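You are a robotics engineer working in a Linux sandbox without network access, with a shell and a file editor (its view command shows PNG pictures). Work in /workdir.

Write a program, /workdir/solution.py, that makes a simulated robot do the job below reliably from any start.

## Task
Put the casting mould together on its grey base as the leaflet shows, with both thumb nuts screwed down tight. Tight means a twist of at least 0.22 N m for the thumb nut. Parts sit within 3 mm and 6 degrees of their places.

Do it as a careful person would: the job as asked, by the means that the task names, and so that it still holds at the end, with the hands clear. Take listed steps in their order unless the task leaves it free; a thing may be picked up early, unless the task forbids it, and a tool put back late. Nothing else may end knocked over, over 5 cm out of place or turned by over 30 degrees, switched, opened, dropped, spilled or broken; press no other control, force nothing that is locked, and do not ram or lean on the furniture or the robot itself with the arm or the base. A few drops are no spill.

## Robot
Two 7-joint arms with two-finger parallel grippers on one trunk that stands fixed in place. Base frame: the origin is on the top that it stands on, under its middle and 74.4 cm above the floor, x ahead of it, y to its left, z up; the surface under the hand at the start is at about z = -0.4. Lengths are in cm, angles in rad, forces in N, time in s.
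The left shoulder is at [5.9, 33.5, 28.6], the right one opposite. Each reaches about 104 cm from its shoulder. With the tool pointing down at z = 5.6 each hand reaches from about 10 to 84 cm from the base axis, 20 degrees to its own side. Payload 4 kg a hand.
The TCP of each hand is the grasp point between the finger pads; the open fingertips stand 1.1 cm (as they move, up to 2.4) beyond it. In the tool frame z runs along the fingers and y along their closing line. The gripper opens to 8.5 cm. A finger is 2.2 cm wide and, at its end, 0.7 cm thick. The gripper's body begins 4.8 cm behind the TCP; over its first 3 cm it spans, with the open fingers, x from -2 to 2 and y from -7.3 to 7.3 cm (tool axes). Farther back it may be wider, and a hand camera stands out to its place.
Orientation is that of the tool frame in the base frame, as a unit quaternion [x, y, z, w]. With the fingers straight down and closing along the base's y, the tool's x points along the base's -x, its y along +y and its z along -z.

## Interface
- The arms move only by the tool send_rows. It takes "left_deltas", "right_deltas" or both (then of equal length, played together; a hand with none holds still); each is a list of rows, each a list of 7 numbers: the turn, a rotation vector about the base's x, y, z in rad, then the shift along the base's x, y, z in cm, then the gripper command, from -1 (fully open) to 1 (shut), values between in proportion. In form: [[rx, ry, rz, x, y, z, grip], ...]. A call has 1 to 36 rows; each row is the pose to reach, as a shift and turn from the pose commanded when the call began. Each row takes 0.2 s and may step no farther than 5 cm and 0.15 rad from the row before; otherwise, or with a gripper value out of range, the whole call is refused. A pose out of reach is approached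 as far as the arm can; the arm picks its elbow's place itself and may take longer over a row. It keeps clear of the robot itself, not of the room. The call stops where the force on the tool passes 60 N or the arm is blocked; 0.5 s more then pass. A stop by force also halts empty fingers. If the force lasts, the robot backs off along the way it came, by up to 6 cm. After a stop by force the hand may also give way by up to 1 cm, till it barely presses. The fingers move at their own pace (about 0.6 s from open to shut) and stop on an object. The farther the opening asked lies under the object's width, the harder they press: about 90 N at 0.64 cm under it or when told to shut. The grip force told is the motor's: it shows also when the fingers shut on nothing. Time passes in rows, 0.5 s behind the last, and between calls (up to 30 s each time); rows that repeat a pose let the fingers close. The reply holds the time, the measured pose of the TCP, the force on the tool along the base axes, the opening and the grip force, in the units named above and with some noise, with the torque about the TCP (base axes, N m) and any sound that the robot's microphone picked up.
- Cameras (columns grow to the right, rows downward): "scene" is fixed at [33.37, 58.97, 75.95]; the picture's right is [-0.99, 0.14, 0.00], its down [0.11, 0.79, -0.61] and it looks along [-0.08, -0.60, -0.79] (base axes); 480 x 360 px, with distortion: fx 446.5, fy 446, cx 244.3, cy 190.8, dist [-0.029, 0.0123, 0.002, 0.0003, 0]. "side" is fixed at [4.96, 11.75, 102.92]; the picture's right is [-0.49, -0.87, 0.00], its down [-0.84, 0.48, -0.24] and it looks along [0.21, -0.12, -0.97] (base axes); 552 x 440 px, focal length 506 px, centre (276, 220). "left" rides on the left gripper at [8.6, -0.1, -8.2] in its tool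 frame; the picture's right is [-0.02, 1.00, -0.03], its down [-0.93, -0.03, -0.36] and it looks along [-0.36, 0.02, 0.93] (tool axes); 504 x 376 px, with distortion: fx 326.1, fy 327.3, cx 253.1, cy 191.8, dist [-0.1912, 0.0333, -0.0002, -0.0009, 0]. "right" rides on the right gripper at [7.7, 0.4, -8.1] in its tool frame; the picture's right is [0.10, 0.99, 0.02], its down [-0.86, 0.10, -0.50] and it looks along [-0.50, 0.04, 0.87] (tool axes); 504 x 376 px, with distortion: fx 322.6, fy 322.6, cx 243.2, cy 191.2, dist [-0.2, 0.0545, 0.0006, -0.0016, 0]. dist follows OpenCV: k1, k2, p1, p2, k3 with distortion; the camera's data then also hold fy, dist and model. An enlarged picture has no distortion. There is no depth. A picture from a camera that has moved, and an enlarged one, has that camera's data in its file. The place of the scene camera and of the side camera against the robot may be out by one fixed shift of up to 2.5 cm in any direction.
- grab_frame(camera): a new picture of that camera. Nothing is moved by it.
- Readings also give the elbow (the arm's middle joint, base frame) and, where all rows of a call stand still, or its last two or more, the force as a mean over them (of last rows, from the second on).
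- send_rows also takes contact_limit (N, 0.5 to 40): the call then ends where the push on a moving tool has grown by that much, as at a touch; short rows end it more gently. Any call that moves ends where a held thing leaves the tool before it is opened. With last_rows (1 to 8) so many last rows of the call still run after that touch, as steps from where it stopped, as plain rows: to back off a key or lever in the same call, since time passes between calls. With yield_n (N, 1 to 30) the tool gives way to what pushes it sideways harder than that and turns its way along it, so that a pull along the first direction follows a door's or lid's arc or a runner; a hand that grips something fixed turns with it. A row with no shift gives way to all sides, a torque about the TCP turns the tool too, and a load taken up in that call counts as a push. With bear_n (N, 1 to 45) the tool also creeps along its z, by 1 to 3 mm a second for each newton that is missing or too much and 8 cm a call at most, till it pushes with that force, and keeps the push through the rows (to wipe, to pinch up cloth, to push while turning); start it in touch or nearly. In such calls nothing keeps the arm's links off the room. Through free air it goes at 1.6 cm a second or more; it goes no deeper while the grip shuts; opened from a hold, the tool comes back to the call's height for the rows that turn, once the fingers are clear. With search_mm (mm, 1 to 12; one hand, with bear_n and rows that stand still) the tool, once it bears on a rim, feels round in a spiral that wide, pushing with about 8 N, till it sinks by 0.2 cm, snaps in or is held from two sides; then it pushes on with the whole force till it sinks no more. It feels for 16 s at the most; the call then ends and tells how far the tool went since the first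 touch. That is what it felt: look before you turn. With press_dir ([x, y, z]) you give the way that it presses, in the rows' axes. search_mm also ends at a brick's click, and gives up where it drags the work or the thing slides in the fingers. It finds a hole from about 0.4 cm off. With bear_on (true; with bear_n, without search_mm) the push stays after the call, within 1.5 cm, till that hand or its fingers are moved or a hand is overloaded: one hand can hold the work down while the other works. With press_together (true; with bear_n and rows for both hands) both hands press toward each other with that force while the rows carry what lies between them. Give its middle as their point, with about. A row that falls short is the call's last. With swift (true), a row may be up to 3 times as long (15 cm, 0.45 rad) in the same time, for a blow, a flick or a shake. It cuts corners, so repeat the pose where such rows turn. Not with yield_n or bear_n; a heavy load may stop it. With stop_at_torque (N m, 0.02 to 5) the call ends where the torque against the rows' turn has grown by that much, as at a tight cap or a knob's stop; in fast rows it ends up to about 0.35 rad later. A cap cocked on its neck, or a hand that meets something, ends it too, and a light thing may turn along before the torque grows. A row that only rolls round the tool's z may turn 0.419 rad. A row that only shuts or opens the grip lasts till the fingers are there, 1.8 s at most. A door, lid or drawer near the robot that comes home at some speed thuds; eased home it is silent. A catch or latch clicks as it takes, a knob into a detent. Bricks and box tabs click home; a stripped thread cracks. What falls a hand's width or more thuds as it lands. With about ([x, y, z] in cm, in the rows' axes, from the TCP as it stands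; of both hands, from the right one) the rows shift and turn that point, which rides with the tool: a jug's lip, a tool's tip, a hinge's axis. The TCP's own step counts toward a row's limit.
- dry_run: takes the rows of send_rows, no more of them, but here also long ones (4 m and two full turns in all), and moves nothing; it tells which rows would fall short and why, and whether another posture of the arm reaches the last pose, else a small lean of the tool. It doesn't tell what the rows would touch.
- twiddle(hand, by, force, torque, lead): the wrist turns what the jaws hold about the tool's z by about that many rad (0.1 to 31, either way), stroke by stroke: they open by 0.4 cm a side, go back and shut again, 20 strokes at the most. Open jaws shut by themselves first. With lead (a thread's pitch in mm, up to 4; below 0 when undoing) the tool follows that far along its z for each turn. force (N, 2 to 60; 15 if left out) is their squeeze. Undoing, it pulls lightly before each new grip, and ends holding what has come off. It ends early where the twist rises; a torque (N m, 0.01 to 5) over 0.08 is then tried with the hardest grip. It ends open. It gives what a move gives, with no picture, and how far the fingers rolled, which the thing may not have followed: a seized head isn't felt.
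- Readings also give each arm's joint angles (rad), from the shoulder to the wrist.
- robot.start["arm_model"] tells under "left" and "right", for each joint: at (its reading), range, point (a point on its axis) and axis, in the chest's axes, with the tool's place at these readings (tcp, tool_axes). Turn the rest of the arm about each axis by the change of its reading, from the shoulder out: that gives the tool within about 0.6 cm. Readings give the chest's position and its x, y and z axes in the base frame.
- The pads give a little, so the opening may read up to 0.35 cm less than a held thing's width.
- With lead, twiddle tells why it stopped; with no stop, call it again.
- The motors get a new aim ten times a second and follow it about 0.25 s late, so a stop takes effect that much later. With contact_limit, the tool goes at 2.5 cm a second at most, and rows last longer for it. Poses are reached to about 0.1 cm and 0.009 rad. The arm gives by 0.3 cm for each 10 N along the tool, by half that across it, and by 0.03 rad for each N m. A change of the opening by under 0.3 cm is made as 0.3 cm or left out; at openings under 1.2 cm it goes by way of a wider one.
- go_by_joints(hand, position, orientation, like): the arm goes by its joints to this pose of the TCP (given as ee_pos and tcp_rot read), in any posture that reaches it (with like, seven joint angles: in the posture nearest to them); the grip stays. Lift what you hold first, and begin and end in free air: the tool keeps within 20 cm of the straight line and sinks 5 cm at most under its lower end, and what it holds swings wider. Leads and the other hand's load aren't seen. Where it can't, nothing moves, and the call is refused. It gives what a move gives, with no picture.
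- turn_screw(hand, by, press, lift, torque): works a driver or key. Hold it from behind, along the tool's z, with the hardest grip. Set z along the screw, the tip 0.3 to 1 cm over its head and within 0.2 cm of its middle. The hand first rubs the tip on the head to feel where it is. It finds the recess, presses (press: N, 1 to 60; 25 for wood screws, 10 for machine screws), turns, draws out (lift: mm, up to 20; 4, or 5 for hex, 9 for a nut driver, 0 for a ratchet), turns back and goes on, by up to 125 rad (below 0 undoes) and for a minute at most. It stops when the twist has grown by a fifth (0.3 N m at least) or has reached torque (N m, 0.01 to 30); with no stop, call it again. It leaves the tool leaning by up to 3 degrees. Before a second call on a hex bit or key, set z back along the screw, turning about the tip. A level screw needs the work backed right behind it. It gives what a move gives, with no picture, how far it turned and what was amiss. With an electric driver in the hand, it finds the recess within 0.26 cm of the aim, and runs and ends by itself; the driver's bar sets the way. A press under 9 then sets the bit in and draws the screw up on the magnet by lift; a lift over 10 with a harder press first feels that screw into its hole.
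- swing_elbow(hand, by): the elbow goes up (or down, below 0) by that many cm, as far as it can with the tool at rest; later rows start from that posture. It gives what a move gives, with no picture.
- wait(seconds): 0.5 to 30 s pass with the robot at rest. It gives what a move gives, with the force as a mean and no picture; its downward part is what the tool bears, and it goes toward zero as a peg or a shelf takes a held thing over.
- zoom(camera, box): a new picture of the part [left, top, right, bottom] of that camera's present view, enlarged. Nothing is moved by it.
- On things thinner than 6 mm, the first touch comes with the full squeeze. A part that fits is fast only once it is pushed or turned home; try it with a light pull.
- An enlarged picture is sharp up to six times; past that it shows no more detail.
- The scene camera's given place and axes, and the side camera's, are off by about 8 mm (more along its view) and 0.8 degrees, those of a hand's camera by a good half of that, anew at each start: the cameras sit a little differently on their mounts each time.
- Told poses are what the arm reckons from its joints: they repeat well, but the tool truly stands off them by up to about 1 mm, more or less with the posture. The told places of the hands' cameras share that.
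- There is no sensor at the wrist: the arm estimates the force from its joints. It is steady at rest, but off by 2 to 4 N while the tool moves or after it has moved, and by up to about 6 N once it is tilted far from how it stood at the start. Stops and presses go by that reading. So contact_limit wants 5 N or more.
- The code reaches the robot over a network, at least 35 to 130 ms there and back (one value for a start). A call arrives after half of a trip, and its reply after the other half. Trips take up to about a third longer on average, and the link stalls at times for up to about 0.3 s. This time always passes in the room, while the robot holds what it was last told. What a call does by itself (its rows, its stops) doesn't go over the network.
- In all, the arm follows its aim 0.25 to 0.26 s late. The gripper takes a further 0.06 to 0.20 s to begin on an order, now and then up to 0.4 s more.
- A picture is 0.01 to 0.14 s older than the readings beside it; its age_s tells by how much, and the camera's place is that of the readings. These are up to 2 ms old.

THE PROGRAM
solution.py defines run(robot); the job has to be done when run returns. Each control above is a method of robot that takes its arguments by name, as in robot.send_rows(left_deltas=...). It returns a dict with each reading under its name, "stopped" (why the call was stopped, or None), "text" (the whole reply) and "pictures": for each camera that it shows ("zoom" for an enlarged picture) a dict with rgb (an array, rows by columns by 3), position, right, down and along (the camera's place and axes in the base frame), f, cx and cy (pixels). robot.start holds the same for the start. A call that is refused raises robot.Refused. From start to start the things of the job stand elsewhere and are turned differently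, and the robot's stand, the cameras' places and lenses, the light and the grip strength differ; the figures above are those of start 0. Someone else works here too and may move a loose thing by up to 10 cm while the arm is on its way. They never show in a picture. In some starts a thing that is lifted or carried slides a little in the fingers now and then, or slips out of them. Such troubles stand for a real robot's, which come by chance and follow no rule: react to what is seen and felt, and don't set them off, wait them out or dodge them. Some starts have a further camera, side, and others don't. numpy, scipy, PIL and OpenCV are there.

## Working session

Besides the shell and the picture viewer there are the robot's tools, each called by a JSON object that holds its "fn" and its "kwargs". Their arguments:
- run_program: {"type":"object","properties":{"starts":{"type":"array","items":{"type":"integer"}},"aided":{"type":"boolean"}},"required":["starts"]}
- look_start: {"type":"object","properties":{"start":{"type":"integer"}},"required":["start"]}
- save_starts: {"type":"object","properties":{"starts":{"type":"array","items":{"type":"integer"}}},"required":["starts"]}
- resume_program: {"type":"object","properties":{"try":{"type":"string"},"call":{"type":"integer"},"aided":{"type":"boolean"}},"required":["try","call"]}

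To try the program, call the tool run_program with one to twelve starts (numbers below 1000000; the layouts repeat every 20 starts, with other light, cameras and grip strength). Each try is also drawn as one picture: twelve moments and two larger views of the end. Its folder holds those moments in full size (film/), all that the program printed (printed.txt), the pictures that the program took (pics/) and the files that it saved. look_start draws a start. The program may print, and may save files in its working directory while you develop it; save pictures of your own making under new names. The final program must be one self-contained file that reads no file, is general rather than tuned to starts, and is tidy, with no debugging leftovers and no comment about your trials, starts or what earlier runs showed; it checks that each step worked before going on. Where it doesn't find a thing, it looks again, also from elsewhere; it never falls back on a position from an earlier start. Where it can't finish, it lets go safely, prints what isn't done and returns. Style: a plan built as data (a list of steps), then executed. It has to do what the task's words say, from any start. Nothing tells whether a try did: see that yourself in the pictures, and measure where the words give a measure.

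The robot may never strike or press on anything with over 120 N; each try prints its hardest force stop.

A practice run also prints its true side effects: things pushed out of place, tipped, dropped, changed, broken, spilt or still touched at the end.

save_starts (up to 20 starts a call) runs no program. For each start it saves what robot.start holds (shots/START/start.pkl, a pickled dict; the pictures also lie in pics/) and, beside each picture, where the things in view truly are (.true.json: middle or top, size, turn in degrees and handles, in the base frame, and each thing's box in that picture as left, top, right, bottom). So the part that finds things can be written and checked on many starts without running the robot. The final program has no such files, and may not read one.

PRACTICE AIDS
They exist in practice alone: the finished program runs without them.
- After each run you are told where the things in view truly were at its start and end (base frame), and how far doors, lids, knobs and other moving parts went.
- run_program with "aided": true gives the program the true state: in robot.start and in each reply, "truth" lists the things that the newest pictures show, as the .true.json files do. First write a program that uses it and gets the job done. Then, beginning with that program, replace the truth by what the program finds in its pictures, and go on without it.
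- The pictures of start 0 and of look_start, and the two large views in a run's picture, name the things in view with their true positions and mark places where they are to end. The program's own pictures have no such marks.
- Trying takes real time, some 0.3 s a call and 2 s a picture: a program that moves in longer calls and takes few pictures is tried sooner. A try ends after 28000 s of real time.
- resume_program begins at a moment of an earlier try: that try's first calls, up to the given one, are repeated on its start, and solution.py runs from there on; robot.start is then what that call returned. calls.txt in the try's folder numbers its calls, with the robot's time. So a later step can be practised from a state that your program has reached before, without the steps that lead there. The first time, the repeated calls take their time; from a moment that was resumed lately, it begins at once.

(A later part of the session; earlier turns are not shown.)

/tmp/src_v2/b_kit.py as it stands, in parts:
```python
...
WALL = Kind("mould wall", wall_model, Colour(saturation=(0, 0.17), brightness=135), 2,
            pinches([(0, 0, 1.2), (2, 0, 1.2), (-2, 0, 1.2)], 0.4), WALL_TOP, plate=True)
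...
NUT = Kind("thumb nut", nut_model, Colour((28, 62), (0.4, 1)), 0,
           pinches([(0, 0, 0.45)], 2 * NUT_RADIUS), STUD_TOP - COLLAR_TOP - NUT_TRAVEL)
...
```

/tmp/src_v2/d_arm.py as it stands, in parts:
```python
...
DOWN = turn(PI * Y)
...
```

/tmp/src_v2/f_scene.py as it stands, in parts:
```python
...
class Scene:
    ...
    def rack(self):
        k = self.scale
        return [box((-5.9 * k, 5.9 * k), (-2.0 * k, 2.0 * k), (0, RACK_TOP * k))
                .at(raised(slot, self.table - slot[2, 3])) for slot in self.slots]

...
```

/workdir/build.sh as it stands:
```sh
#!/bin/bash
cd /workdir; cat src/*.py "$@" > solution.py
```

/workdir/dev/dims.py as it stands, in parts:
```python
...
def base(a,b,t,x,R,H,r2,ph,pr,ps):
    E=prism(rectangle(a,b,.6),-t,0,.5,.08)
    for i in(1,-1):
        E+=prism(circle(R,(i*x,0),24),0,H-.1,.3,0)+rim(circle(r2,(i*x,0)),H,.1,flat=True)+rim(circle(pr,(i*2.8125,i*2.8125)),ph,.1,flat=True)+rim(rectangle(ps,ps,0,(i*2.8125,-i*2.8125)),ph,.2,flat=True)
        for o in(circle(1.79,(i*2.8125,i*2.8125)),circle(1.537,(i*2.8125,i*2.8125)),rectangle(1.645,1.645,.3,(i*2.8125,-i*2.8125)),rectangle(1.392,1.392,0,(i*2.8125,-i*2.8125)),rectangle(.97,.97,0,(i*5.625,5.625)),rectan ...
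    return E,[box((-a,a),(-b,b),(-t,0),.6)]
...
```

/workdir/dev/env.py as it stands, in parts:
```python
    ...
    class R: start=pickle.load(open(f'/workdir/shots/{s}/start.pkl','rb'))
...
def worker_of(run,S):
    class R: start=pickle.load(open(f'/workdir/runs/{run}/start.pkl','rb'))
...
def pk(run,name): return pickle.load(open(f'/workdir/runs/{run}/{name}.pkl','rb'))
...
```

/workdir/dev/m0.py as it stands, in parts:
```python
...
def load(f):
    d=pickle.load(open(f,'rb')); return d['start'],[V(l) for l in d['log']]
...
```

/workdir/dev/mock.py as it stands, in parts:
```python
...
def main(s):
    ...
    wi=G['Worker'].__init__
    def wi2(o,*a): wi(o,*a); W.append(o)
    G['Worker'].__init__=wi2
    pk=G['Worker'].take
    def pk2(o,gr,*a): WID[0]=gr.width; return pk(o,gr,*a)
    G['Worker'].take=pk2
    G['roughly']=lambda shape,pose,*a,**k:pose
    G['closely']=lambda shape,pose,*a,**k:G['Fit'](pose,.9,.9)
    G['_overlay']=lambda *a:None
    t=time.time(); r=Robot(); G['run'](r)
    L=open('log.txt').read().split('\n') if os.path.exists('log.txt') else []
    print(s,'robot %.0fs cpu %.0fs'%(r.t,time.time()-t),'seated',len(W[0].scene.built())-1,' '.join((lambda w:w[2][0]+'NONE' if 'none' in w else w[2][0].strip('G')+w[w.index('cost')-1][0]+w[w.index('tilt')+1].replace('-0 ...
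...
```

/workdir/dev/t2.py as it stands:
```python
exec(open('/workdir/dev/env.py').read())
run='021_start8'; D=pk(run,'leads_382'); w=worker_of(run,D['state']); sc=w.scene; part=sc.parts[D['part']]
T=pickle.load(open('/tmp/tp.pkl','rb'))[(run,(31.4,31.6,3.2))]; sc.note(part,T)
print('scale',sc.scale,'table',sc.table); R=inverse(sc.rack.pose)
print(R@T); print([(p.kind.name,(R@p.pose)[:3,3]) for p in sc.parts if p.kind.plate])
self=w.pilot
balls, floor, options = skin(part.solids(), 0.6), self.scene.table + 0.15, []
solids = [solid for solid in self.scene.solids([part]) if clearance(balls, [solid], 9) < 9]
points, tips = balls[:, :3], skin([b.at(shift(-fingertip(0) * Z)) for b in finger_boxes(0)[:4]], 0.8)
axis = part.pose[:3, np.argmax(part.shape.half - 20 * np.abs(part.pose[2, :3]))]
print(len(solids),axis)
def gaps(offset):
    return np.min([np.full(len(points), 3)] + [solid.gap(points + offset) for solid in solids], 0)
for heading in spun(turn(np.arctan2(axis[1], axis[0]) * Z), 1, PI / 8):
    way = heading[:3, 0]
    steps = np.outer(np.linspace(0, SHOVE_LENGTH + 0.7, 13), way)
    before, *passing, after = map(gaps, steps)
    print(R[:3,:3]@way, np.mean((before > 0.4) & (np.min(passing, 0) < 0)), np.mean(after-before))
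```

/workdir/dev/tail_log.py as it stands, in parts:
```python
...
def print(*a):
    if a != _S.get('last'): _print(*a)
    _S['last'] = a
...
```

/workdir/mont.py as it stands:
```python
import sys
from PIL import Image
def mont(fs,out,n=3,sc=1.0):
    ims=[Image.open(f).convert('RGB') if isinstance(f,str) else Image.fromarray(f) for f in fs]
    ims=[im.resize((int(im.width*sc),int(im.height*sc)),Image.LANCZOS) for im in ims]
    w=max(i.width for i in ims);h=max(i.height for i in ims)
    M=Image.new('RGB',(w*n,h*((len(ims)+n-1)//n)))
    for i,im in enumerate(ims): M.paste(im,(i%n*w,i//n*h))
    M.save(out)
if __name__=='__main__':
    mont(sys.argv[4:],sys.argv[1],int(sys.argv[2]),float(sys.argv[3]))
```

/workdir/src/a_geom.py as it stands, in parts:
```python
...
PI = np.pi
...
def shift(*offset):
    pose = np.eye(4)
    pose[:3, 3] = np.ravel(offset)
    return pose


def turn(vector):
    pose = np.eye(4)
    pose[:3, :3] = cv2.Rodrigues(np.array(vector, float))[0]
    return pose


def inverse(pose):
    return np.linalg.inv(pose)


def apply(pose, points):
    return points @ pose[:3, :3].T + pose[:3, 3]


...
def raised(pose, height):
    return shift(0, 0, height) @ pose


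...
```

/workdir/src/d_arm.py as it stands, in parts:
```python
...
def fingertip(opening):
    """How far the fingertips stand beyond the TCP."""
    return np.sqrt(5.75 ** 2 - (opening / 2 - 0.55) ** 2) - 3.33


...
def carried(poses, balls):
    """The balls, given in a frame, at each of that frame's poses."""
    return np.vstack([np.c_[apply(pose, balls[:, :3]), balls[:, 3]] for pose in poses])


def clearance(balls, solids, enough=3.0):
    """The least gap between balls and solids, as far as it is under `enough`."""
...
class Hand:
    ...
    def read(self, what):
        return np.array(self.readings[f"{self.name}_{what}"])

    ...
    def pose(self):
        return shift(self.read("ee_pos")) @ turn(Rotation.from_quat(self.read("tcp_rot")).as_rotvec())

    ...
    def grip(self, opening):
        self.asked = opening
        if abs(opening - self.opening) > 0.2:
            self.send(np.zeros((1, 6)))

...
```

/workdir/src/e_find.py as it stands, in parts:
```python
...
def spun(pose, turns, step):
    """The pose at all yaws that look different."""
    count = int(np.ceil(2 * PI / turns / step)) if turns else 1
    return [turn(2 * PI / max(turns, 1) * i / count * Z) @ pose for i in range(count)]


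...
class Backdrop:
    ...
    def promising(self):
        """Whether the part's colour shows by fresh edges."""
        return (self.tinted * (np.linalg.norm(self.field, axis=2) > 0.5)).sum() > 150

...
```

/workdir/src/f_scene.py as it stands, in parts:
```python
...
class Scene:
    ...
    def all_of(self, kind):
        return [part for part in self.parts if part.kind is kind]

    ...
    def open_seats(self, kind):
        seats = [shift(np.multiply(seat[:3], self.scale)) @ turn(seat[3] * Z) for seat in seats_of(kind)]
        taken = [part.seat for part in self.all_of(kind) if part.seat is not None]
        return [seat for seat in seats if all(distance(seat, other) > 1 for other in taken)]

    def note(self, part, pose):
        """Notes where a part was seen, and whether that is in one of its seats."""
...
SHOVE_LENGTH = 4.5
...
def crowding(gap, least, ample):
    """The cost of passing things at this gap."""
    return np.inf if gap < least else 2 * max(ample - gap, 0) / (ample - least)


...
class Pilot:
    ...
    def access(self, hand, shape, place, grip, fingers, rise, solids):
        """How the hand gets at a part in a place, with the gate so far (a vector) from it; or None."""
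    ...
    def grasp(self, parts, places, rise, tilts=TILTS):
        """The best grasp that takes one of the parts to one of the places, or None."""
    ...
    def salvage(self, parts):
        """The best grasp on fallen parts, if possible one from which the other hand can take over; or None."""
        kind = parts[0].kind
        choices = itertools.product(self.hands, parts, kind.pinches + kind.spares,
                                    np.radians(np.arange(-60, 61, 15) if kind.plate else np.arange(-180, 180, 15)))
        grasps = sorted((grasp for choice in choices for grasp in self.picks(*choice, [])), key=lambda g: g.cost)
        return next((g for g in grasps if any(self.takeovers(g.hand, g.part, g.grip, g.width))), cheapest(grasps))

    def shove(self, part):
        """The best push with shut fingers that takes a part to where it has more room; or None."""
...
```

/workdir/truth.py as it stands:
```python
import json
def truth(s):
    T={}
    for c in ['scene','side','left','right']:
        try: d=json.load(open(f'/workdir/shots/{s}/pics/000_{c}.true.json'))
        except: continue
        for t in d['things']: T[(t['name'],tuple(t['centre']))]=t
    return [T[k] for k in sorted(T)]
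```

```bash
cd /workdir && cat >> dev/t2.py <<'EOF'
print()
for heading in spun(turn(np.arctan2(axis[1], axis[0]) * Z), 1, PI / 8):
    way = heading[:3, 0]
    steps = np.outer(np.linspace(0, SHOVE_LENGTH + 0.7, 13), way)
    before, *passing, after = map(gaps, steps)
    if np.mean((before > 0.4) & (np.min(passing, 0) < 0)) > 0.03:
        continue
    for point, spin in itertools.product(points, spun(heading, 2, PI / 2)):
        tip = shift(*(point - 1.8 * way)[:2], max(point[2] - 0.6, floor)) @ spin @ DOWN
        if tip[2, 3] < point[2] - 0.25 and clearance(carried([tip], tips), part.solids()) > 0.3:
            gap = clearance(carried([shift(step) @ tip for step in steps], tips), solids)
            lever = abs(np.cross(way, point - part.pose[:3, 3])[2])
            options.append((crowding(gap, 0.1, 0.6) + 0.5 * lever - 5 * np.mean(after - before), tip, way))
            print((R@tip)[:3,3],gap,options[-1][0])
for cost, tip, way in sorted(options, key=lambda option: option[0])[:3]:
    for hand, spin, tilt in itertools.product(self.hands, (0, PI), (0, 0.5, -0.5)):
        start = raised(tip @ turn(spin * Z) @ turn(tilt * Y) @ shift(-fingertip(0) * Z), 1.1 * abs(tilt))
        obstacles, fingers = self.obstacles(hand, [part]), hand.balls(0, 0.7)
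        first, last = (self.access(hand, part.shape, shift(by * way) @ part.pose, inverse(part.pose) @ start,
                                   fingers, 3 * Z, obstacles) for by in (0, SHOVE_LENGTH + 0.7))
        print(hand.name,spin,tilt,first and first.cost,last and last.cost,[round(clearance(carried([shift(by*way)@start],fingers),obstacles),2) for by in (0,5.2)])
EOF
python3 dev/t2.py | tail -n +24
```

```text
[-8.973  1.854  1.597] -1.0421211217464226 inf
[-8.973  1.854  1.597] -1.2663960865166786 inf
[-8.973  1.43   2.   ] -1.0004747979147695 inf
[-8.973  1.43   2.   ] -1.2247497626850254 inf
[-8.974  1.007  2.403] -0.9588284740831128 inf
[-8.974  1.007  2.403] -1.1831034388533688 inf
[-8.975  0.584  2.806] -0.9171821502514597 inf
[-8.975  0.584  2.806] -1.1414571150217157 inf
[-8.975  0.16   3.21 ] -0.8755358264197994 inf
[-8.975  0.16   3.21 ] -0.9391649984745349 inf
[-8.976 -0.263  3.613] -0.7911552879336163 inf
[-8.976 -0.263  3.613] -0.9143155704178483 inf
[-8.976 -0.687  4.016] -0.6598368077089312 inf
[-8.976 -0.687  4.016] -0.8726692465861952 inf
[-8.977 -1.11   4.419] -0.6843936694010502 inf
[-8.977 -1.11   4.419] -0.9029473712248084 inf
[-8.974  1.484  1.209] -1.00594832123166 inf
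[-8.974  1.484  1.209] -1.230223286001916 inf
[-8.974  1.06   1.612] -0.9643019974000033 inf
[-8.974  1.06   1.612] -1.1885769621702593 inf
[-8.975  0.637  2.015] -0.9226556735683502 inf
[-8.975  0.637  2.015] -1.1469306383386062 inf
[-8.975  0.214  2.418] -0.8810093497366971 inf
[-8.975  0.214  2.418] -0.9922483781896929 inf
[-8.976 -0.21   2.821] -0.8393630259050333 inf
[-8.976 -0.21   2.821] -0.8886710507318192 inf
[-8.977 -0.633  3.224] -0.6653103310258217 inf
[-8.977 -0.633  3.224] -0.8781427699030857 inf
[-8.977 -1.057  3.627] -0.6701550667456022 inf
[-8.977 -1.057  3.627] -0.908420894541706 inf
[-8.978 -1.48   4.03 ] -0.6555767783889266 inf
[-8.978 -1.48   4.03 ] -0.8667745707100458 inf
[-8.973  1.854  1.597] -1.0421211217464226 inf
[-8.973  1.854  1.597] -1.2663960865166786 inf
[-8.973  1.422  2.008] -0.9996403542678713 inf
[-8.973  1.422  2.008] -1.2239153190381273 inf
[-8.974  0.99   2.42 ] -0.9571595867893095 inf
[-8.974  0.99   2.42 ] -1.1814345515595654 inf
[-8.975  0.558  2.831] -0.9146788193107582 inf
[-8.975  0.558  2.831] -1.1389537840810142 inf
[-8.975  0.126  3.242] -0.8721980518321963 inf
[-8.975  0.126  3.242] -0.9053976775860058 inf
[-8.976 -0.306  3.653] -0.748946136822962 inf
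[-8.976 -0.306  3.653] -0.9101433521833506 inf
[-8.976 -0.737  4.064] -0.6548301458275283 inf
[-8.976 -0.737  4.064] -0.8676625847047887 inf
[-8.977 -1.169  4.475] -0.6859084733753953 inf
[-8.977 -1.169  4.475] -0.897106265696511 inf
[-8.978 -1.601  4.886] -0.6434277058968334 inf
[-8.978 -1.601  4.886] -0.5136901491253014 inf
[-8.978 -2.033  5.297] -0.6009469384182822 inf
[-8.978 -2.033  5.297] -0.28696198773992165 inf
[-8.974  1.484  1.209] -1.00594832123166 inf
[-8.974  1.484  1.209] -1.230223286001916 inf
[-8.974  1.052  1.62 ] -0.9634675537531052 inf
[-8.974  1.052  1.62 ] -1.1877425185233612 inf
[-8.975  0.62   2.031] -0.9209867862745469 inf
[-8.975  0.62   2.031] -1.1452617510448029 inf
[-8.975  0.188  2.442] -0.8785060187959921 inf
[-8.975  0.188  2.442] -0.9669228875232925 inf
[-8.976 -0.244  2.853] -0.8104713467602469 inf
[-8.976 -0.244  2.853] -0.9164513191471393 inf
[-8.977 -0.676  3.264] -0.6611381127913241 inf
[-8.977 -0.676  3.264] -0.8739705516685845 inf
[-8.977 -1.107  3.675] -0.6848605308365414 inf
[-8.977 -1.107  3.675] -0.9034142326603032 inf
[-8.978 -1.539  4.087] -0.6497356728606292 inf
[-8.978 -1.539  4.087] -0.8609334651817484 inf
[-8.978 -1.971  4.498] -0.6661021814032111 inf
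[-8.978 -1.971  4.498] -0.8903771461734671 inf
[-8.979 -2.403  4.909] -0.564774137903516 inf
[-8.979 -2.403  4.909] -0.4912388098006111 inf
left 0 0 None None [np.float64(-1.89), np.float64(-1.23)]
left 0 0.5 None None [np.float64(-0.85), np.float64(-0.2)]
left 0 -0.5 None None [np.float64(-4.09), np.float64(-4.05)]
left 3.141592653589793 0 None None [np.float64(-1.89), np.float64(-0.77)]
left 3.141592653589793 0.5 None None [np.float64(-4.09), np.float64(-4.07)]
left 3.141592653589793 -0.5 None None [np.float64(-1.11), np.float64(-0.2)]
right 0 0 None None [np.float64(-1.89), np.float64(-1.25)]
right 0 0.5 None None [np.float64(-0.85), np.float64(-0.2)]
right 0 -0.5 None None [np.float64(-4.09), np.float64(-4.42)]
right 3.141592653589793 0 None None [np.float64(-1.89), np.float64(-0.77)]
right 3.141592653589793 0.5 None None [np.float64(-4.09), np.float64(-4.07)]
right 3.141592653589793 -0.5 None None [np.float64(-1.02), np.float64(-0.2)]
left 0 0 None None [np.float64(-2.75), np.float64(-1.0)]
left 0 0.5 None None [np.float64(-4.71), np.float64(-1.43)]
left 0 -0.5 None None [np.float64(-1.28), np.float64(-0.22)]
left 3.141592653589793 0 None None [np.float64(-2.75), np.float64(-1.0)]
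left 3.141592653589793 0.5 None None [np.float64(-1.28), np.float64(-0.22)]
left 3.141592653589793 -0.5 None None [np.float64(-4.71), np.float64(-1.43)]
right 0 0 None None [np.float64(-2.75), np.float64(-1.0)]
right 0 0.5 None None [np.float64(-4.71), np.float64(-1.43)]
right 0 -0.5 None None [np.float64(-1.28), np.float64(-0.22)]
right 3.141592653589793 0 None None [np.float64(-2.75), np.float64(-1.0)]
right 3.141592653589793 0.5 None None [np.float64(-1.28), np.float64(-0.22)]
right 3.141592653589793 -0.5 None None [np.float64(-4.71), np.float64(-1.43)]
left 0 0 None None [np.float64(-1.85), np.float64(-0.83)]
left 0 0.5 None None [np.float64(-0.81), np.float64(-0.21)]
left 0 -0.5 None None [np.float64(-3.94), np.float64(-3.62)]
left 3.141592653589793 0 None None [np.float64(-1.85), np.float64(-0.43)]
left 3.141592653589793 0.5 None None [np.float64(-3.94), np.float64(-3.67)]
left 3.141592653589793 -0.5 None None [np.float64(-0.81), np.float64(-0.21)]
right 0 0 None None [np.float64(-1.85), np.float64(-0.85)]
right 0 0.5 None None [np.float64(-0.81), np.float64(-0.21)]
right 0 -0.5 None None [np.float64(-3.94), np.float64(-4.0)]
right 3.141592653589793 0 None None [np.float64(-1.85), np.float64(-0.43)]
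right 3.141592653589793 0.5 None None [np.float64(-3.94), np.float64(-3.67)]
right 3.141592653589793 -0.5 None None [np.float64(-0.81), np.float64(-0.21)]
```

```bash
cd /workdir && cat > dev/t.py <<'EOF'
exec(open('/workdir/dev/env.py').read())
run='021_start8'; D=pk(run,'leads_382'); w=worker_of(run,D['state']); sc=w.scene; part=sc.parts[D['part']]
T=pickle.load(open('/tmp/tp.pkl','rb'))[(run,(31.4,31.6,3.2))]; sc.note(part,T)
print(sc.edges,apply(inverse(sc.mat),sc.rack.pose[:3,3]))
del sc.room[2:4]
def show(n,f):
    t=time.time(); r=f(); print(n,'%.1fs'%(time.time()-t),r and (round(r.cost,2),r.hand.name,*((r.start[:3,3],r.way,r.start[2,2]) if n=='shove' else (r.width,r.grip[:3,3],r.grip[:3,2])))); return r
places=[sc.base.pose@s for s in sc.open_seats(WALL)]
for it in range(2):
    print(apply(inverse(sc.rack.pose),part.pose[:3,3]))
    show('grasp',lambda:w.pilot.grasp([part],places,6)); show('salv',lambda:w.pilot.salvage([part])); s=show('shove',lambda:w.pilot.shove(part))
    if s: part.pose=shift(s.way*4.5)@part.pose
run='021_start11'
for f in sorted(glob.glob(f'/workdir/runs/{run}/confirm_*.pkl')):
    D=pickle.load(open(f,'rb'))
    if D['result'] is not None and D['state']['parts'][D['part']][0]=='thumb nut': break
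w=worker_of(run,D['state']); sc=w.scene; part=sc.parts[D['part']]; sc.note(part,D['result']); print([p.pose[:3,3] for p in sc.all_of(NUT)],part.pose[:3,2])
for it in range(2):
    show('salv',lambda:w.pilot.salvage([part])); s=show('shove',lambda:w.pilot.shove(part))
    if s: part.pose=shift(s.way*4.5)@part.pose
EOF
python3 dev/t.py
```

```text
(np.float64(-48.46705590784427), np.float64(38.69194544592868)) [-16.287  30.894   0.   ]
[-1.206 -0.288  3.851]
grasp 0.6s None
salv 1.5s None
shove 4.5s (np.float64(-1.92), 'right', array([32.39 , 23.889,  4.961]), array([-0.083,  0.997,  0.   ]), np.float64(-1.0))
[-5.706 -0.28   3.851]
grasp 0.6s None
salv 1.5s (np.float64(3.64), 'left', np.float64(0.5366352232457459), array([6.369, 0.   , 1.405]), array([-0.707, -0.   , -0.707]))
shove 2.0s (np.float64(-1.7), 'left', array([32.05 , 28.376,  4.928]), array([-0.083,  0.997,  0.   ]), np.float64(-1.0))
[array([5.666, 6.34 , 0.189]), array([6.18 , 4.096, 0.94 ])] [-0.55  -0.825 -0.13 ]
salv 4.9s None
shove 11.4s (np.float64(-5.74), 'right', array([4.623, 6.516, 4.401]), array([ 0.832, -0.555,  0.   ]), np.float64(-0.8775825618903728))
salv 4.9s (np.float64(1.07), 'left', np.float64(1.4787876749235362), array([ 1.807, -1.505,  0.   ]), array([-0.866,  0.5  , -0.   ]))
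shove 11.9s (np.float64(0.96), 'left', array([ 9.687, -1.33 ,  3.172]), array([0.555, 0.832, 0.   ]), np.float64(-0.8775825618903726))
```

```bash
cd /workdir && sed -i 's/> 0.5)).sum() > 150/> 0.5)).sum() > 80/' src/e_find.py && ./build.sh dev/tail_log.py && (timeout 560 python3 dev/mock.py 12 & timeout 560 python3 dev/mock.py 10; wait)
```

```text
The mould is put together, with both thumb nuts tight.
10 robot 1093s cpu 25s seated 17 r0:0.8 r15:2.3 r0:1.0 r15:2.1 r0:0.9 r0:1.0 r15:1.3 r45:6.3 r15:1.7 r15:1.6 r15:2.0 r15:3.3 r30:2.5 r15:2.3 r15:2.5 r0:0.2 r0:0.9
slide the walls into the posts: the mould wall is upside down in the fingers
The mould is put together, with both thumb nuts tight.
12 robot 1308s cpu 42s seated 17 l15:2.3 l15:2.4 r0:0.6 r0:0.6 r0:0.7 r0:0.8 l15:1.6 r15:2.1 r0:0.7 r0:1.0 r30:3.0 Ml0:0.0 GNONE l45:6.1 r15:3.3 Ml0:0.0 Mr0:0.0 r15:1.4 r15:1.7 l0:2.4 r0:0.2 GNONE r15:1.5 r0:0.1
```

```bash
cd /workdir && sed -i "s/^    G\['_overlay'\]=lambda \*a:None/    G['_overlay']=lambda *a:None; G['Eyes'].way_up=lambda *a:0/" dev/mock.py && cp -r src /tmp/src_v3 && ./build.sh dev/tail_log.py && cat dev/ev.sh dev/lg.sh && python3 -c "
import ast;ast.parse(open('solution.py').read())" && tail -3 solution.py
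```

```text
#!/bin/bash
# ev.sh run from to : events in short
awk -v a=${2:-0} -v b=${3:-9999} '$1>=a && $1<=b' /workdir/runs/$1/log.txt | grep -E "SETBACK|LEADS|CONFIRM|SALV|MEET|DROP|PUT none|GRASP.*none|SHOVE|MOULD|ASIDE|Error" | sed -E 's/^([0-9]+) [0-9]+ /\1 /; s/ cpu [0-9.]+//; s/(square|round|corner|mould|thumb|pouring) //; s/SETBACK //; s/slipped out of the fingers/slipped/; s/refused go_by_joints: it found no way there; nothing moved/refused/; s/([0-9]\.[0-9])[0-9],/\1,/g; s/^[0-9]+ (GRASP.*|PUT) none/-/' | paste -sd'|'
#!/bin/bash
# lg.sh run from to [pattern]
awk -v a=$2 -v b=$3 '$1>=a && $1<=b' /workdir/runs/$1/log.txt | sed -E "s/(right|left) joints allow[^]]*\]( \| )?//; s/'contact_limit': /cl/; s/check_//; s/d\(tool\)/d/; s/send_ //; s/  +/ /g; s/stops so far: [0-9]+( \| )?//; s/; the commanded pose is now the measured one//" | grep -E "${4:-.}" | cut -c1-${5:-200}
    try: _run(robot)
    except Exception: log(traceback.format_exc()); print('EXC', traceback.format_exc()[-120:])
    pickle.dump(_S['keep'], open('fits.pkl', 'wb')); log('END cpu %.0f' % time.process_time())
```

{"fn": "run_program", "kwargs": {"starts": [12,13,14,16,17,18]}}

```text
start 12: the program ran to its end; ended at 1965 s after 738 calls; force stops 0; side effects: none; picture: runs/024_start12/film.png
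truly, at the start (base frame, cm): mould base middle [25.7, 11.7, 4.3], turned -88.0 degrees; round core middle [40.0, 19.4, 0.7], turned -126.0 degrees; corner post middle [35.2, -10.8, 2.8], turned -107.0 degrees; square core middle [7.1, -19.2, 0.7], turned -80.0 degrees; corner post middle [7.8, 4.7, 2.8], turned 118.0 degrees; square core middle [40.4, 37.0, 0.7], turned -70.0 degrees; corner post middle [42.5, -25.7, 2.8], turned 166.0 degrees; round core middle [38.2, -4.9, 0.7], turned 174.0 degrees; corner post middle [29.2, -33.9, 2.8], turned -15.0 degrees; mould wall middle [14.5, 33.8, 3.0], turned 91.0 degrees; mould wall middle [18.1, 33.8, 3.0], turned 91.0 degrees; mould wall middle [21.8, 33.9, 3.0], turned 91.0 degrees; mould wall middle [25.5, 33.9, 3.0], turned 91.0 degrees; blue divider middle [29.1, 34.0, 3.0], turned 91.0 degrees; yellow divider middle [32.8, 34.0, 3.0], turned 91.0 degrees; pouring collar middle [20.4, -14.3, 0.1], turned -102.0 degrees
truly, at the end (base frame, cm): mould base middle [16.2, 0.0, 4.3], turned -122.0 degrees; round core middle [15.1, 4.3, 3.0], turned -113.0 degrees; corner post middle [18.2, -8.6, 3.8], turned -122.0 degrees; square core middle [20.4, 1.0, 3.0], turned -122.0 degrees; corner post middle [7.6, -2.0, 3.8], turned 58.0 degrees; square core middle [11.8, -1.0, 3.0], turned 148.0 degrees; corner post middle [24.7, 2.0, 3.8], turned 148.0 degrees; round core middle [17.1, -4.3, 3.0], turned 142.0 degrees; corner post middle [14.2, 8.6, 3.8], turned 58.0 degrees; mould wall middle [12.8, -5.3, 4.4], turned -32.0 degrees; mould wall middle [19.4, 5.4, 4.4], turned 148.0 degrees; mould wall middle [21.4, -3.3, 4.4], turned 58.0 degrees; mould wall middle [10.9, 3.4, 4.4], turned 58.0 degrees; blue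 divider middle [16.1, 0.1, 4.4], turned 58.0 degrees; yellow divider middle [16.1, 0.1, 4.4], turned -33.0 degrees; pouring collar middle [16.1, 0.0, 7.4], turned 58.0 degrees
tighten both nuts: the mould is not where it was
tighten both nuts: the mould was not found
Not done: tighten both nuts; try that both nuts hold; take the hands clear

start 13: the program ran to its end; ended at 1441 s after 587 calls; force stops 0; side effects: none; picture: runs/024_start13/film.png
truly, at the start (base frame, cm): mould base middle [25.0, 13.8, 4.4], turned -86.0 degrees; round core middle [37.9, 16.0, 0.9], turned 17.0 degrees; corner post middle [36.2, -2.0, 2.9], turned -154.0 degrees; square core middle [40.4, 7.4, 0.9], turned -23.0 degrees; corner post middle [45.5, -6.4, 2.9], turned 66.0 degrees; square core middle [42.3, -24.0, 0.9], turned 114.0 degrees; corner post middle [46.1, -15.6, 2.9], turned 33.0 degrees; round core middle [8.6, 15.4, 0.9], turned -86.0 degrees; corner post middle [33.5, -28.7, 2.9], turned -12.0 degrees; mould wall middle [14.4, 36.8, 3.1], turned 93.0 degrees; mould wall middle [18.1, 37.0, 3.1], turned 93.0 degrees; mould wall middle [21.7, 37.2, 3.1], turned 93.0 degrees; mould wall middle [25.4, 37.4, 3.1], turned 93.0 degrees; blue divider middle [29.0, 37.6, 3.1], turned 93.0 degrees; yellow divider middle [32.7, 37.8, 3.1], turned 93.0 degrees; pouring collar middle [24.7, -14.8, 0.3], turned -83.0 degrees
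truly, at the end (base frame, cm): mould base middle [24.9, 13.8, 4.4], turned -86.0 degrees; round core middle [28.2, 10.9, 3.1], turned -1.0 degrees; corner post middle [19.2, 7.2, 3.9], turned -87.0 degrees; square core middle [22.1, 10.6, 3.1], turned 4.0 degrees; corner post middle [31.5, 8.0, 3.9], turned 93.0 degrees; square core middle [27.9, 17.1, 3.1], turned -176.0 degrees; corner post middle [30.8, 20.4, 3.9], turned 94.0 degrees; round core middle [21.7, 16.6, 3.1], turned -83.0 degrees; corner post middle [18.4, 19.6, 3.9], turned 4.0 degrees; mould wall middle [24.6, 20.0, 4.5], turned 4.0 degrees; mould wall middle [25.4, 7.6, 4.5], turned -176.0 degrees; mould wall middle [18.9, 13.5, 4.5], turned 93.0 degrees; mould wall middle [31.2, 14.2, 4.5], turned 93.0 degrees; blue divider middle [25.0, 13.9, 4.5], turned 94.0 degrees; yellow divider middle [25.1, 13.8, 4.5], turned 4.0 degrees; pouring collar middle [25.0, 13.8, 7.6], turned -87.0 degrees
set the square cores on their pegs: a square core is not where it was
The mould is put together, with both thumb nuts tight.

start 14: the program ran to its end; ended at 891 s after 193 calls; force stops 0; side effects: none; picture: runs/024_start14/film.png
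truly, at the start (base frame, cm): mould base middle [26.0, 11.8, 4.4], turned -78.0 degrees; round core middle [40.7, -13.9, 0.9], turned -101.0 degrees; corner post middle [40.3, -37.8, 2.9], turned -142.0 degrees; square core middle [41.0, 43.6, 0.9], turned -140.0 degrees; corner post middle [3.1, 13.1, 2.9], turned -83.0 degrees; square core middle [12.7, 4.5, 0.9], turned 171.0 degrees; corner post middle [12.1, -4.2, 2.9], turned 117.0 degrees; round core middle [36.1, 23.9, 0.9], turned -89.0 degrees; corner post middle [37.2, -33.1, 2.9], turned 87.0 degrees; mould wall middle [15.6, 35.0, 3.1], turned 96.0 degrees; mould wall middle [19.2, 35.3, 3.1], turned 96.0 degrees; mould wall middle [22.8, 35.7, 3.1], turned 96.0 degrees; mould wall middle [26.5, 36.1, 3.1], turned 96.0 degrees; blue divider middle [30.1, 36.5, 3.1], turned 96.0 degrees; yellow divider middle [33.8, 36.9, 3.1], turned 96.0 degrees; pouring collar middle [28.4, -16.8, 0.2], turned -79.0 degrees
truly, at the end (base frame, cm): mould base middle [26.0, 11.8, 4.4], turned -78.0 degrees; round core middle [40.7, -13.9, 0.9], turned -101.0 degrees; corner post middle [40.3, -37.8, 2.9], turned -142.0 degrees; square core middle [41.0, 43.6, 0.9], turned -140.0 degrees; corner post middle [3.1, 13.1, 2.9], turned -83.0 degrees; square core middle [23.7, 8.2, 3.1], turned -168.0 degrees; corner post middle [12.1, -4.2, 2.9], turned 117.0 degrees; round core middle [36.1, 23.9, 0.9], turned -89.0 degrees; corner post middle [37.2, -33.1, 2.9], turned 87.0 degrees; mould wall middle [15.6, 35.0, 3.1], turned 96.0 degrees; mould wall middle [19.2, 35.3, 3.1], turned 96.0 degrees; mould wall middle [22.8, 35.7, 3.1], turned 96.0 degrees; mould wall middle [26.5, 36.1, 3.1], turned 96.0 degrees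; blue divider middle [30.1, 36.5, 3.1], turned 96.0 degrees; yellow divider middle [33.8, 36.9, 3.1], turned 96.0 degrees; pouring collar middle [28.4, -16.8, 0.2], turned -79.0 degrees
set the square cores on their pegs: a square core can't be reached
Not done: set the square cores on their pegs; set the round cores on their pegs; stand the posts in their sockets; slide the walls into the posts; hang the blue divider in the walls; cross it with the yellow divider; lay the collar over the studs; start the thumb nuts on the studs; run both nuts down to the collar; draw both nuts snug; tighten both nuts; try that both nuts hold; take the hands clear

start 16: the program ran to its end; ended at 1951 s after 810 calls; force stops 0; side effects: none; picture: runs/024_start16/film.png
truly, at the start (base frame, cm): mould base middle [28.1, 17.7, 4.2], turned -92.0 degrees; round core middle [7.5, 14.8, 0.7], turned 42.0 degrees; corner post middle [13.1, -7.0, 2.7], turned -112.0 degrees; square core middle [7.0, -10.2, 0.7], turned 29.0 degrees; corner post middle [15.1, -27.1, 2.7], turned 135.0 degrees; square core middle [40.7, -6.0, 0.7], turned 101.0 degrees; corner post middle [47.3, -14.1, 2.7], turned 172.0 degrees; round core middle [43.1, 9.2, 0.7], turned 104.0 degrees; corner post middle [6.2, -16.1, 2.7], turned -122.0 degrees; mould wall middle [18.8, 40.8, 2.9], turned 84.0 degrees; mould wall middle [22.4, 40.4, 2.9], turned 84.0 degrees; mould wall middle [26.0, 40.1, 2.9], turned 84.0 degrees; mould wall middle [29.6, 39.7, 2.9], turned 84.0 degrees; blue divider middle [36.9, 38.9, 2.9], turned -96.0 degrees; yellow divider middle [33.2, 39.3, 2.9], turned -96.0 degrees; pouring collar middle [28.1, -8.2, 0.1], turned -88.0 degrees
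truly, at the end (base frame, cm): mould base middle [27.7, 15.7, 4.2], turned -98.0 degrees; round core middle [25.1, 19.2, 2.9], turned 11.0 degrees; corner post middle [34.7, 20.9, 3.7], turned -98.0 degrees; square core middle [24.2, 13.1, 2.9], turned 82.0 degrees; corner post middle [22.5, 22.7, 3.7], turned 82.0 degrees; square core middle [31.2, 18.3, 2.9], turned 82.0 degrees; corner post middle [32.9, 8.7, 3.7], turned 172.0 degrees; round core middle [30.3, 12.2, 2.9], turned 124.0 degrees; corner post middle [20.7, 10.5, 3.7], turned 172.0 degrees; mould wall middle [26.8, 9.7, 4.3], turned -8.0 degrees; mould wall middle [33.8, 14.9, 4.3], turned 81.0 degrees; mould wall middle [21.6, 16.7, 4.3], turned 81.0 degrees; mould wall middle [28.6, 21.9, 4.3], turned -8.0 degrees; blue divider middle [27.7, 15.8, 4.3], turned -98.0 degrees; yellow divider middle [27.7, 15.8, 4.3], turned 172.0 degrees; pouring collar middle [27.6, 15.6, 7.3], turned -99.0 degrees
slide the walls into the posts: a mould wall is not where it was
start the thumb nuts on the studs: a thumb nut does not go in
start the thumb nuts on the studs: a thumb nut is not where it was
The mould is put together, with both thumb nuts tight.

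start 17: the program ran to its end; ended at 1362 s after 578 calls; force stops 0; side effects: none; picture: runs/024_start17/film.png
truly, at the start (base frame, cm): mould base middle [24.9, 10.5, 4.4], turned -6.0 degrees; round core middle [45.4, 17.7, 1.0], turned -118.0 degrees; corner post middle [38.1, -7.5, 3.0], turned -26.0 degrees; square core middle [40.4, 10.3, 1.0], turned -94.0 degrees; corner post middle [27.2, -32.4, 3.0], turned 133.0 degrees; square core middle [33.3, -29.1, 1.0], turned -11.0 degrees; corner post middle [13.1, -21.7, 3.0], turned -75.0 degrees; round core middle [39.6, -2.2, 1.0], turned -84.0 degrees; corner post middle [2.1, 8.4, 3.0], turned -58.0 degrees; mould wall middle [18.6, 35.7, 3.2], turned 79.0 degrees; mould wall middle [22.1, 35.0, 3.2], turned 79.0 degrees; mould wall middle [25.5, 34.3, 3.2], turned 79.0 degrees; mould wall middle [28.9, 33.6, 3.2], turned 79.0 degrees; blue divider middle [32.4, 32.9, 3.2], turned 79.0 degrees; yellow divider middle [35.8, 32.2, 3.2], turned -101.0 degrees; pouring collar middle [26.1, -12.5, 0.4], turned -96.0 degrees
truly, at the end (base frame, cm): mould base middle [24.9, 10.5, 4.4], turned -6.0 degrees; round core middle [21.6, 7.9, 3.2], turned -125.0 degrees; corner post middle [30.1, 3.9, 3.9], turned -7.0 degrees; square core middle [22.3, 13.7, 3.2], turned -97.0 degrees; corner post middle [19.7, 17.0, 3.9], turned -97.0 degrees; square core middle [27.5, 7.1, 3.2], turned -6.0 degrees; corner post middle [31.5, 15.7, 3.9], turned -97.0 degrees; round core middle [28.2, 13.0, 3.2], turned -90.0 degrees; corner post middle [18.4, 5.2, 3.9], turned -6.0 degrees; mould wall middle [19.0, 11.1, 4.5], turned -96.0 degrees; mould wall middle [24.3, 4.6, 4.5], turned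 -6.0 degrees; mould wall middle [25.5, 16.4, 4.5], turned -6.0 degrees; mould wall middle [30.8, 9.8, 4.5], turned 84.0 degrees; blue divider middle [24.9, 10.5, 4.5], turned -6.0 degrees; yellow divider middle [24.9, 10.5, 4.5], turned -96.0 degrees; pouring collar middle [24.9, 10.4, 7.4], turned -7.0 degrees
The mould is put together, with both thumb nuts tight.

start 18: the program ran to its end; ended at 1656 s after 733 calls; force stops 0; side effects: none; picture: runs/024_start18/film.png
truly, at the start (base frame, cm): mould base middle [26.4, 7.0, 3.8], turned -90.0 degrees; round core middle [38.1, -12.8, 0.2], turned -71.0 degrees; corner post middle [12.3, -2.4, 2.3], turned -133.0 degrees; square core middle [43.2, -42.0, 0.2], turned -16.0 degrees; corner post middle [41.4, -8.0, 2.3], turned 113.0 degrees; square core middle [45.7, -16.8, 0.2], turned -73.0 degrees; corner post middle [16.9, -29.6, 2.3], turned 11.0 degrees; round core middle [16.8, -43.4, 0.2], turned 40.0 degrees; corner post middle [13.3, -9.8, 2.3], turned 39.0 degrees; mould wall middle [16.8, 29.8, 2.5], turned 95.0 degrees; mould wall middle [20.5, 30.1, 2.5], turned 95.0 degrees; mould wall middle [24.1, 30.4, 2.5], turned 95.0 degrees; mould wall middle [27.8, 30.7, 2.5], turned 95.0 degrees; blue divider middle [35.2, 31.3, 2.5], turned 95.0 degrees; yellow divider middle [31.5, 31.0, 2.5], turned 95.0 degrees; pouring collar middle [26.0, -20.4, -0.4], turned -73.0 degrees
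truly, at the end (base frame, cm): mould base middle [26.4, 7.1, 3.8], turned -91.0 degrees; round core middle [29.4, 3.9, 2.5], turned -28.0 degrees; corner post middle [32.7, 13.2, 3.3], turned -91.0 degrees; square core middle [29.5, 10.2, 2.5], turned 89.0 degrees; corner post middle [20.0, 1.0, 3.3], turned 89.0 degrees; square core middle [23.2, 4.0, 2.5], turned -91.0 degrees; corner post middle [20.2, 13.4, 3.3], turned 179.0 degrees; round core middle [23.3, 10.3, 2.5], turned -71.0 degrees; corner post middle [32.5, 0.7, 3.3], turned 88.0 degrees; mould wall middle [26.5, 13.4, 3.9], turned 179.0 degrees; mould wall middle [32.7, 7.1, 3.9], turned 89.0 degrees; mould wall middle [20.2, 7.2, 3.9], turned 89.0 degrees; mould wall middle [26.3, 0.9, 3.9], turned -1.0 degrees; blue divider middle [26.5, 7.2, 3.9], turned 89.0 degrees; yellow divider middle [26.5, 7.2, 3.9], turned 179.0 degrees; pouring collar middle [26.4, 7.0, 7.0], turned -91.0 degrees
start the thumb nuts on the studs: a thumb nut is not where it was
start the thumb nuts on the studs: the thumb nut does not show in the fingers
The mould is put together, with both thumb nuts tight.
```

```bash
cd /workdir && grep -n "twidd" runs/024_start12/log.txt | cut -c1-60 | head -30; dev/lg.sh 024_start12 600 740 "twid|NUTGAP|fit [lr] M|SETBACK|MOULD|SINK" 330 | head -90
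```

```text
634:520 947   R twidd  {'by': 6.283185307179586, 'torque': 0
674:550 1027   R twidd  {'by': 6.283185307179586, 'torque': 
689:561 1116   R twidd  {'by': 30.0, 'torque': 0.07, 'lead':
690:562 1181   R twidd  {'by': 16.893965502864788, 'torque':
691:563 1213   R twidd  {'by': 4.327965502864787, 'torque': 
707:574 1292   R twidd  {'by': 30.0, 'torque': 0.07, 'lead':
708:575 1359   R twidd  {'by': 17.849501670748786, 'torque':
709:576 1395   R twidd  {'by': 5.283501670748786, 'torque': 
726:588 1444   R twidd  {'by': 8.0, 'torque': 0.13, 'lead': 
742:599 1486   R twidd  {'by': 8.0, 'torque': 0.13, 'lead': 
757:609 1526   R twidd  {'by': 8.0, 'torque': 0.45, 'lead': 
776:624 1579   R twidd  {'by': 8.0, 'torque': 0.45, 'lead': 
794:638 1620   R twidd  {'by': 8.0, 'torque': 0.45, 'lead': 
810:649 1649   R twidd  {'by': 8.0, 'torque': 0.45, 'lead': 
828:663 1710   R twidd  {'by': 8.0, 'torque': 0.45, 'lead': 
847:678 1758   R twidd  {'by': 8.0, 'torque': 0.45, 'lead': 
869:695 1806   L twidd  {'by': 8.0, 'torque': 0.45, 'lead': 
887:707 1836   L twidd  {'by': 8.0, 'torque': 0.45, 'lead': 
909:724 1892   R twidd  {'by': 8.0, 'torque': 0.45, 'lead': 
603 1490 fit r M 0.74/0.36 d -1,-5,-2 0,-0,-0
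604 1490 fit l M 0.62/0.25 d -6,12,1 -0,-2,1
604 1490 NUTGAP 0.021 cpu 0.7
606 1493 fit r M 0.74/0.36 d 0,-4,3 -0,-0,3
607 1493 fit l M 0.62/0.26 d -4,16,-5 -0,-2,-1
607 1493 NUTGAP 0.013 cpu 0.7
608 1497 SINK -2,-3,-0 F 2,-2,0
609 1526 R twidd {'by': 8.0, 'torque': 0.45, 'lead': 1.2690539182536964} -> 25.63,2.42,10.98 F 0,-1,2 w 4.49 g 0 T 0.28,-0.06,-0.02 fingers rolled: 2.618 | strokes: 4 | stopped: the twist at the wrist rose to the torque asked for
613 1530 fit r M 0.31/0.35 d -50,20,-4 1,-0,13
614 1530 fit l M 0.31/0.26 d -37,40,-2 -0,0,-9
614 1530 SETBACK the mould is not where it was
617 1535 MOULD True 34.71,-0.22 yaw 2.87 cpu 12.7
621 1562 fit r M 0.59/0.31 d -5,-3,-16 -1,-2,3
622 1562 fit l M 0.63/0.39 d 3,2,7 -3,-0,-5
622 1562 NUTGAP 0.014 cpu 0.7
623 1567 SINK 6,-1,3 F 1,-1,1
624 1579 R twidd {'by': 8.0, 'torque': 0.45, 'lead': 1.2690539182536964} -> 43.86,-2.91,10.79 F -0,-1,-1 w 4.49 g 0 T 0.32,0.07,0.02 fingers rolled: 0.349 | strokes: 2 | stopped: the twist at the wrist rose to the torque asked for
628 1584 fit r M 0.29/0.29 d -53,43,-6 -0,-2,-22
629 1584 fit l M 0.32/0.38 d -65,-5,-5 1,2,9
629 1584 SETBACK the mould is not where it was
632 1588 MOULD True 35.07,2.52 yaw 2.59 cpu 11.8
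635 1604 fit r M 0.62/0.39 d -1,-4,2 -0,-1,3
636 1604 fit l M 0.66/0.42 d 6,2,9 -2,1,0
636 1604 NUTGAP 0.014 cpu 0.7
637 1608 SINK -5,1,1 F 0,-2,2
638 1620 R twidd {'by': 8.0, 'torque': 0.45, 'lead': 1.2690539182536964} -> 43.06,-2.69,10.71 F 1,-1,1 w 4.51 g 0 T 0.08,0.12,-0.01 fingers rolled: 0.017 | strokes: 2 | stopped: the twist at the wrist rose to the torque asked for
642 1624 fit r M 0.60/0.39 d 5,3,3 0,-1,-27
643 1624 fit l M 0.70/0.43 d 9,9,6 -2,0,-1
643 1624 NUTGAP 0.016 cpu 0.7
646 1628 fit r M 0.65/0.34 d 11,12,-3 0,-1,-2
647 1628 fit l M 0.70/0.49 d -0,5,9 -1,3,-8
647 1628 NUTGAP 0.008 cpu 0.7
648 1633 SINK -4,0,-12 F 0,-1,1
649 1649 R twidd {'by': 8.0, 'torque': 0.45, 'lead': 1.2690539182536964} -> 27.09,7.78,10.76 F -0,-0,2 w 4.49 g 0 T 0.09,-0.14,-0.09 fingers rolled: 1.484 | strokes: 3 | stopped: the twist at the wrist rose to the torque asked for
653 1655 fit r M 0.31/0.34 d -13,-20,1 1,-1,-3
654 1655 fit l M 0.26/0.49 d 7,12,13 1,-0,18
654 1655 SETBACK the mould is not where it was
657 1660 MOULD True 22.39,-0.73 yaw -2.08 cpu 11.7
660 1675 fit r M 0.66/0.37 d -5,-0,16 -3,2,8
661 1675 fit l M 0.61/0.56 d 16,4,-7 -0,1,3
661 1675 NUTGAP -0.045 cpu 0.7
662 1679 SINK -1,-1,-6 F 1,-2,1
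663 1710 R twidd {'by': 8.0, 'torque': 0.45, 'lead': 1.2690539182536964} -> 26.90,7.56,10.75 F -0,-0,0 w 4.51 g 0 T -0.05,-0.12,-0.04 fingers rolled: 5.445 | strokes: 4 | stopped: the twist at the wrist rose to the torque asked for
667 1718 fit r M 0.26/0.37 d -4,2,-12 -0,0,-10
668 1718 fit l M 0.31/0.55 d 15,9,-0 0,2,1
668 1718 SETBACK the mould is not where it was
671 1722 MOULD True 32.22,-0.43 yaw -1.00 cpu 11.2
675 1740 fit r M 0.73/0.38 d -10,-2,-12 1,-0,1
676 1740 fit l M 0.71/0.42 d 3,-0,6 -1,2,1
676 1740 NUTGAP -0.018 cpu 0.7
677 1744 SINK -2,4,0 F 2,0,1
678 1758 R twidd {'by': 8.0, 'torque': 0.45, 'lead': 1.2690539182536964} -> 37.26,-8.40,10.74 F -0,-0,1 w 4.51 g 0 T 0.01,-0.17,-0.11 fingers rolled: 0.716 | strokes: 2 | stopped: the twist at the wrist rose to the torque asked for
682 1762 fit r M 0.23/0.37 d -26,8,1 2,0,-0
683 1762 fit l M 0.25/0.41 d -16,2,-5 -2,-0,-8
683 1762 SETBACK the mould is not where it was
686 1767 MOULD True 38.62,0.99 yaw -1.73 cpu 11.4
692 1790 fit l M 0.64/0.40 d 6,1,9 1,-1,-5
693 1790 fit r M 0.55/0.41 d 7,3,-31 -3,0,-1
693 1790 NUTGAP -0.058 cpu 0.7
694 1794 SINK 2,-5,2 F 1,-1,-2
695 1806 L twidd {'by': 8.0, 'torque': 0.45, 'lead': 1.2690539182536964} -> 37.12,-8.39,10.88 F 3,1,0 w 4.49 g 0 T -0.12,0.42,-0.11 fingers rolled: 0.017 | strokes: 2 | stopped: the twist at the wrist rose to the torque asked for
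699 1809 fit l M 0.62/0.39 d 19,11,0 1,-0,-29
700 1809 fit r M 0.65/0.41 d 2,1,-14 -1,-2,-5
700 1809 NUTGAP -0.076 cpu 0.7
704 1818 fit l M 0.60/0.38 d 0,-2,-6 -0,2,8
705 1818 fit r M 0.58/0.39 d -3,-1,-4 -0,1,-1
705 1818 NUTGAP -0.092 cpu 0.8
706 1822 SINK -1,-0,1 F 2,1,-1
707 1836 L twidd {'by': 8.0, 'torque': 0.45, 'lead': 1.2690539182536964} -> 40.49,10.53,10.66 F -0,-1,-1 w 4.49 g 0 T 0.06,-0.02,-0.10 fingers rolled: 1.222 | strokes: 3 | stopped: the twist at the wrist rose to the torque asked for
711 1842 fit l M 0.26/0.37 d -6,-12,-7 1,-0,8
712 1842 fit r M 0.25/0.38 d -24,-18,7 -0,-0,-1
712 1842 SETBACK the mould is not where it was
716 1851 MOULD True 30.82,9.34 yaw -3.03 cpu 12.3
721 1872 fit r M 0.71/0.36 d 9,-2,6 -0,-3,-2
722 1872 fit l M 0.57/0.40 d 7,6,2 -0,0,2
722 1872 NUTGAP -0.048 cpu 0.7
723 1876 SINK 4,-0,1 F 0,-1,2
724 1892 R twidd {'by': 8.0, 'torque': 0.45, 'lead': 1.2690539182536964} -> 21.29,8.13,10.79 F 1,-1,1 w 4.49 g 0 T 0.28,0.01,-0.03 fingers rolled: 2.234 | strokes: 3 | stopped: the twist at the wrist rose to the torque asked for
728 1899 fit r M 0.25/0.39 d -14,-25,-2 0,0,-4
729 1899 fit l M 0.31/0.40 d 2,6,10 -1,0,24
729 1899 SETBACK the mould is not where it was
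733 1906 MOULD False 30.91,9.33 yaw -3.04 cpu 11.1
733 1906 SETBACK the mould was not found
734 1906 MOULD False 30.91,9.33 yaw -3.04 cpu 11.2
734 1906 SETBACK the mould was not found
735 1906 MOULD False 30.91,9.33 yaw -3.04 cpu 11.2
735 1906 SETBACK the mould was not found
736 1906 MOULD False 30.91,9.33 yaw -3.04 cpu 11.7
736 1906 SETBACK the mould was not found
737 1906 MOULD False 30.91,9.33 yaw -3.04 cpu 12.1
```

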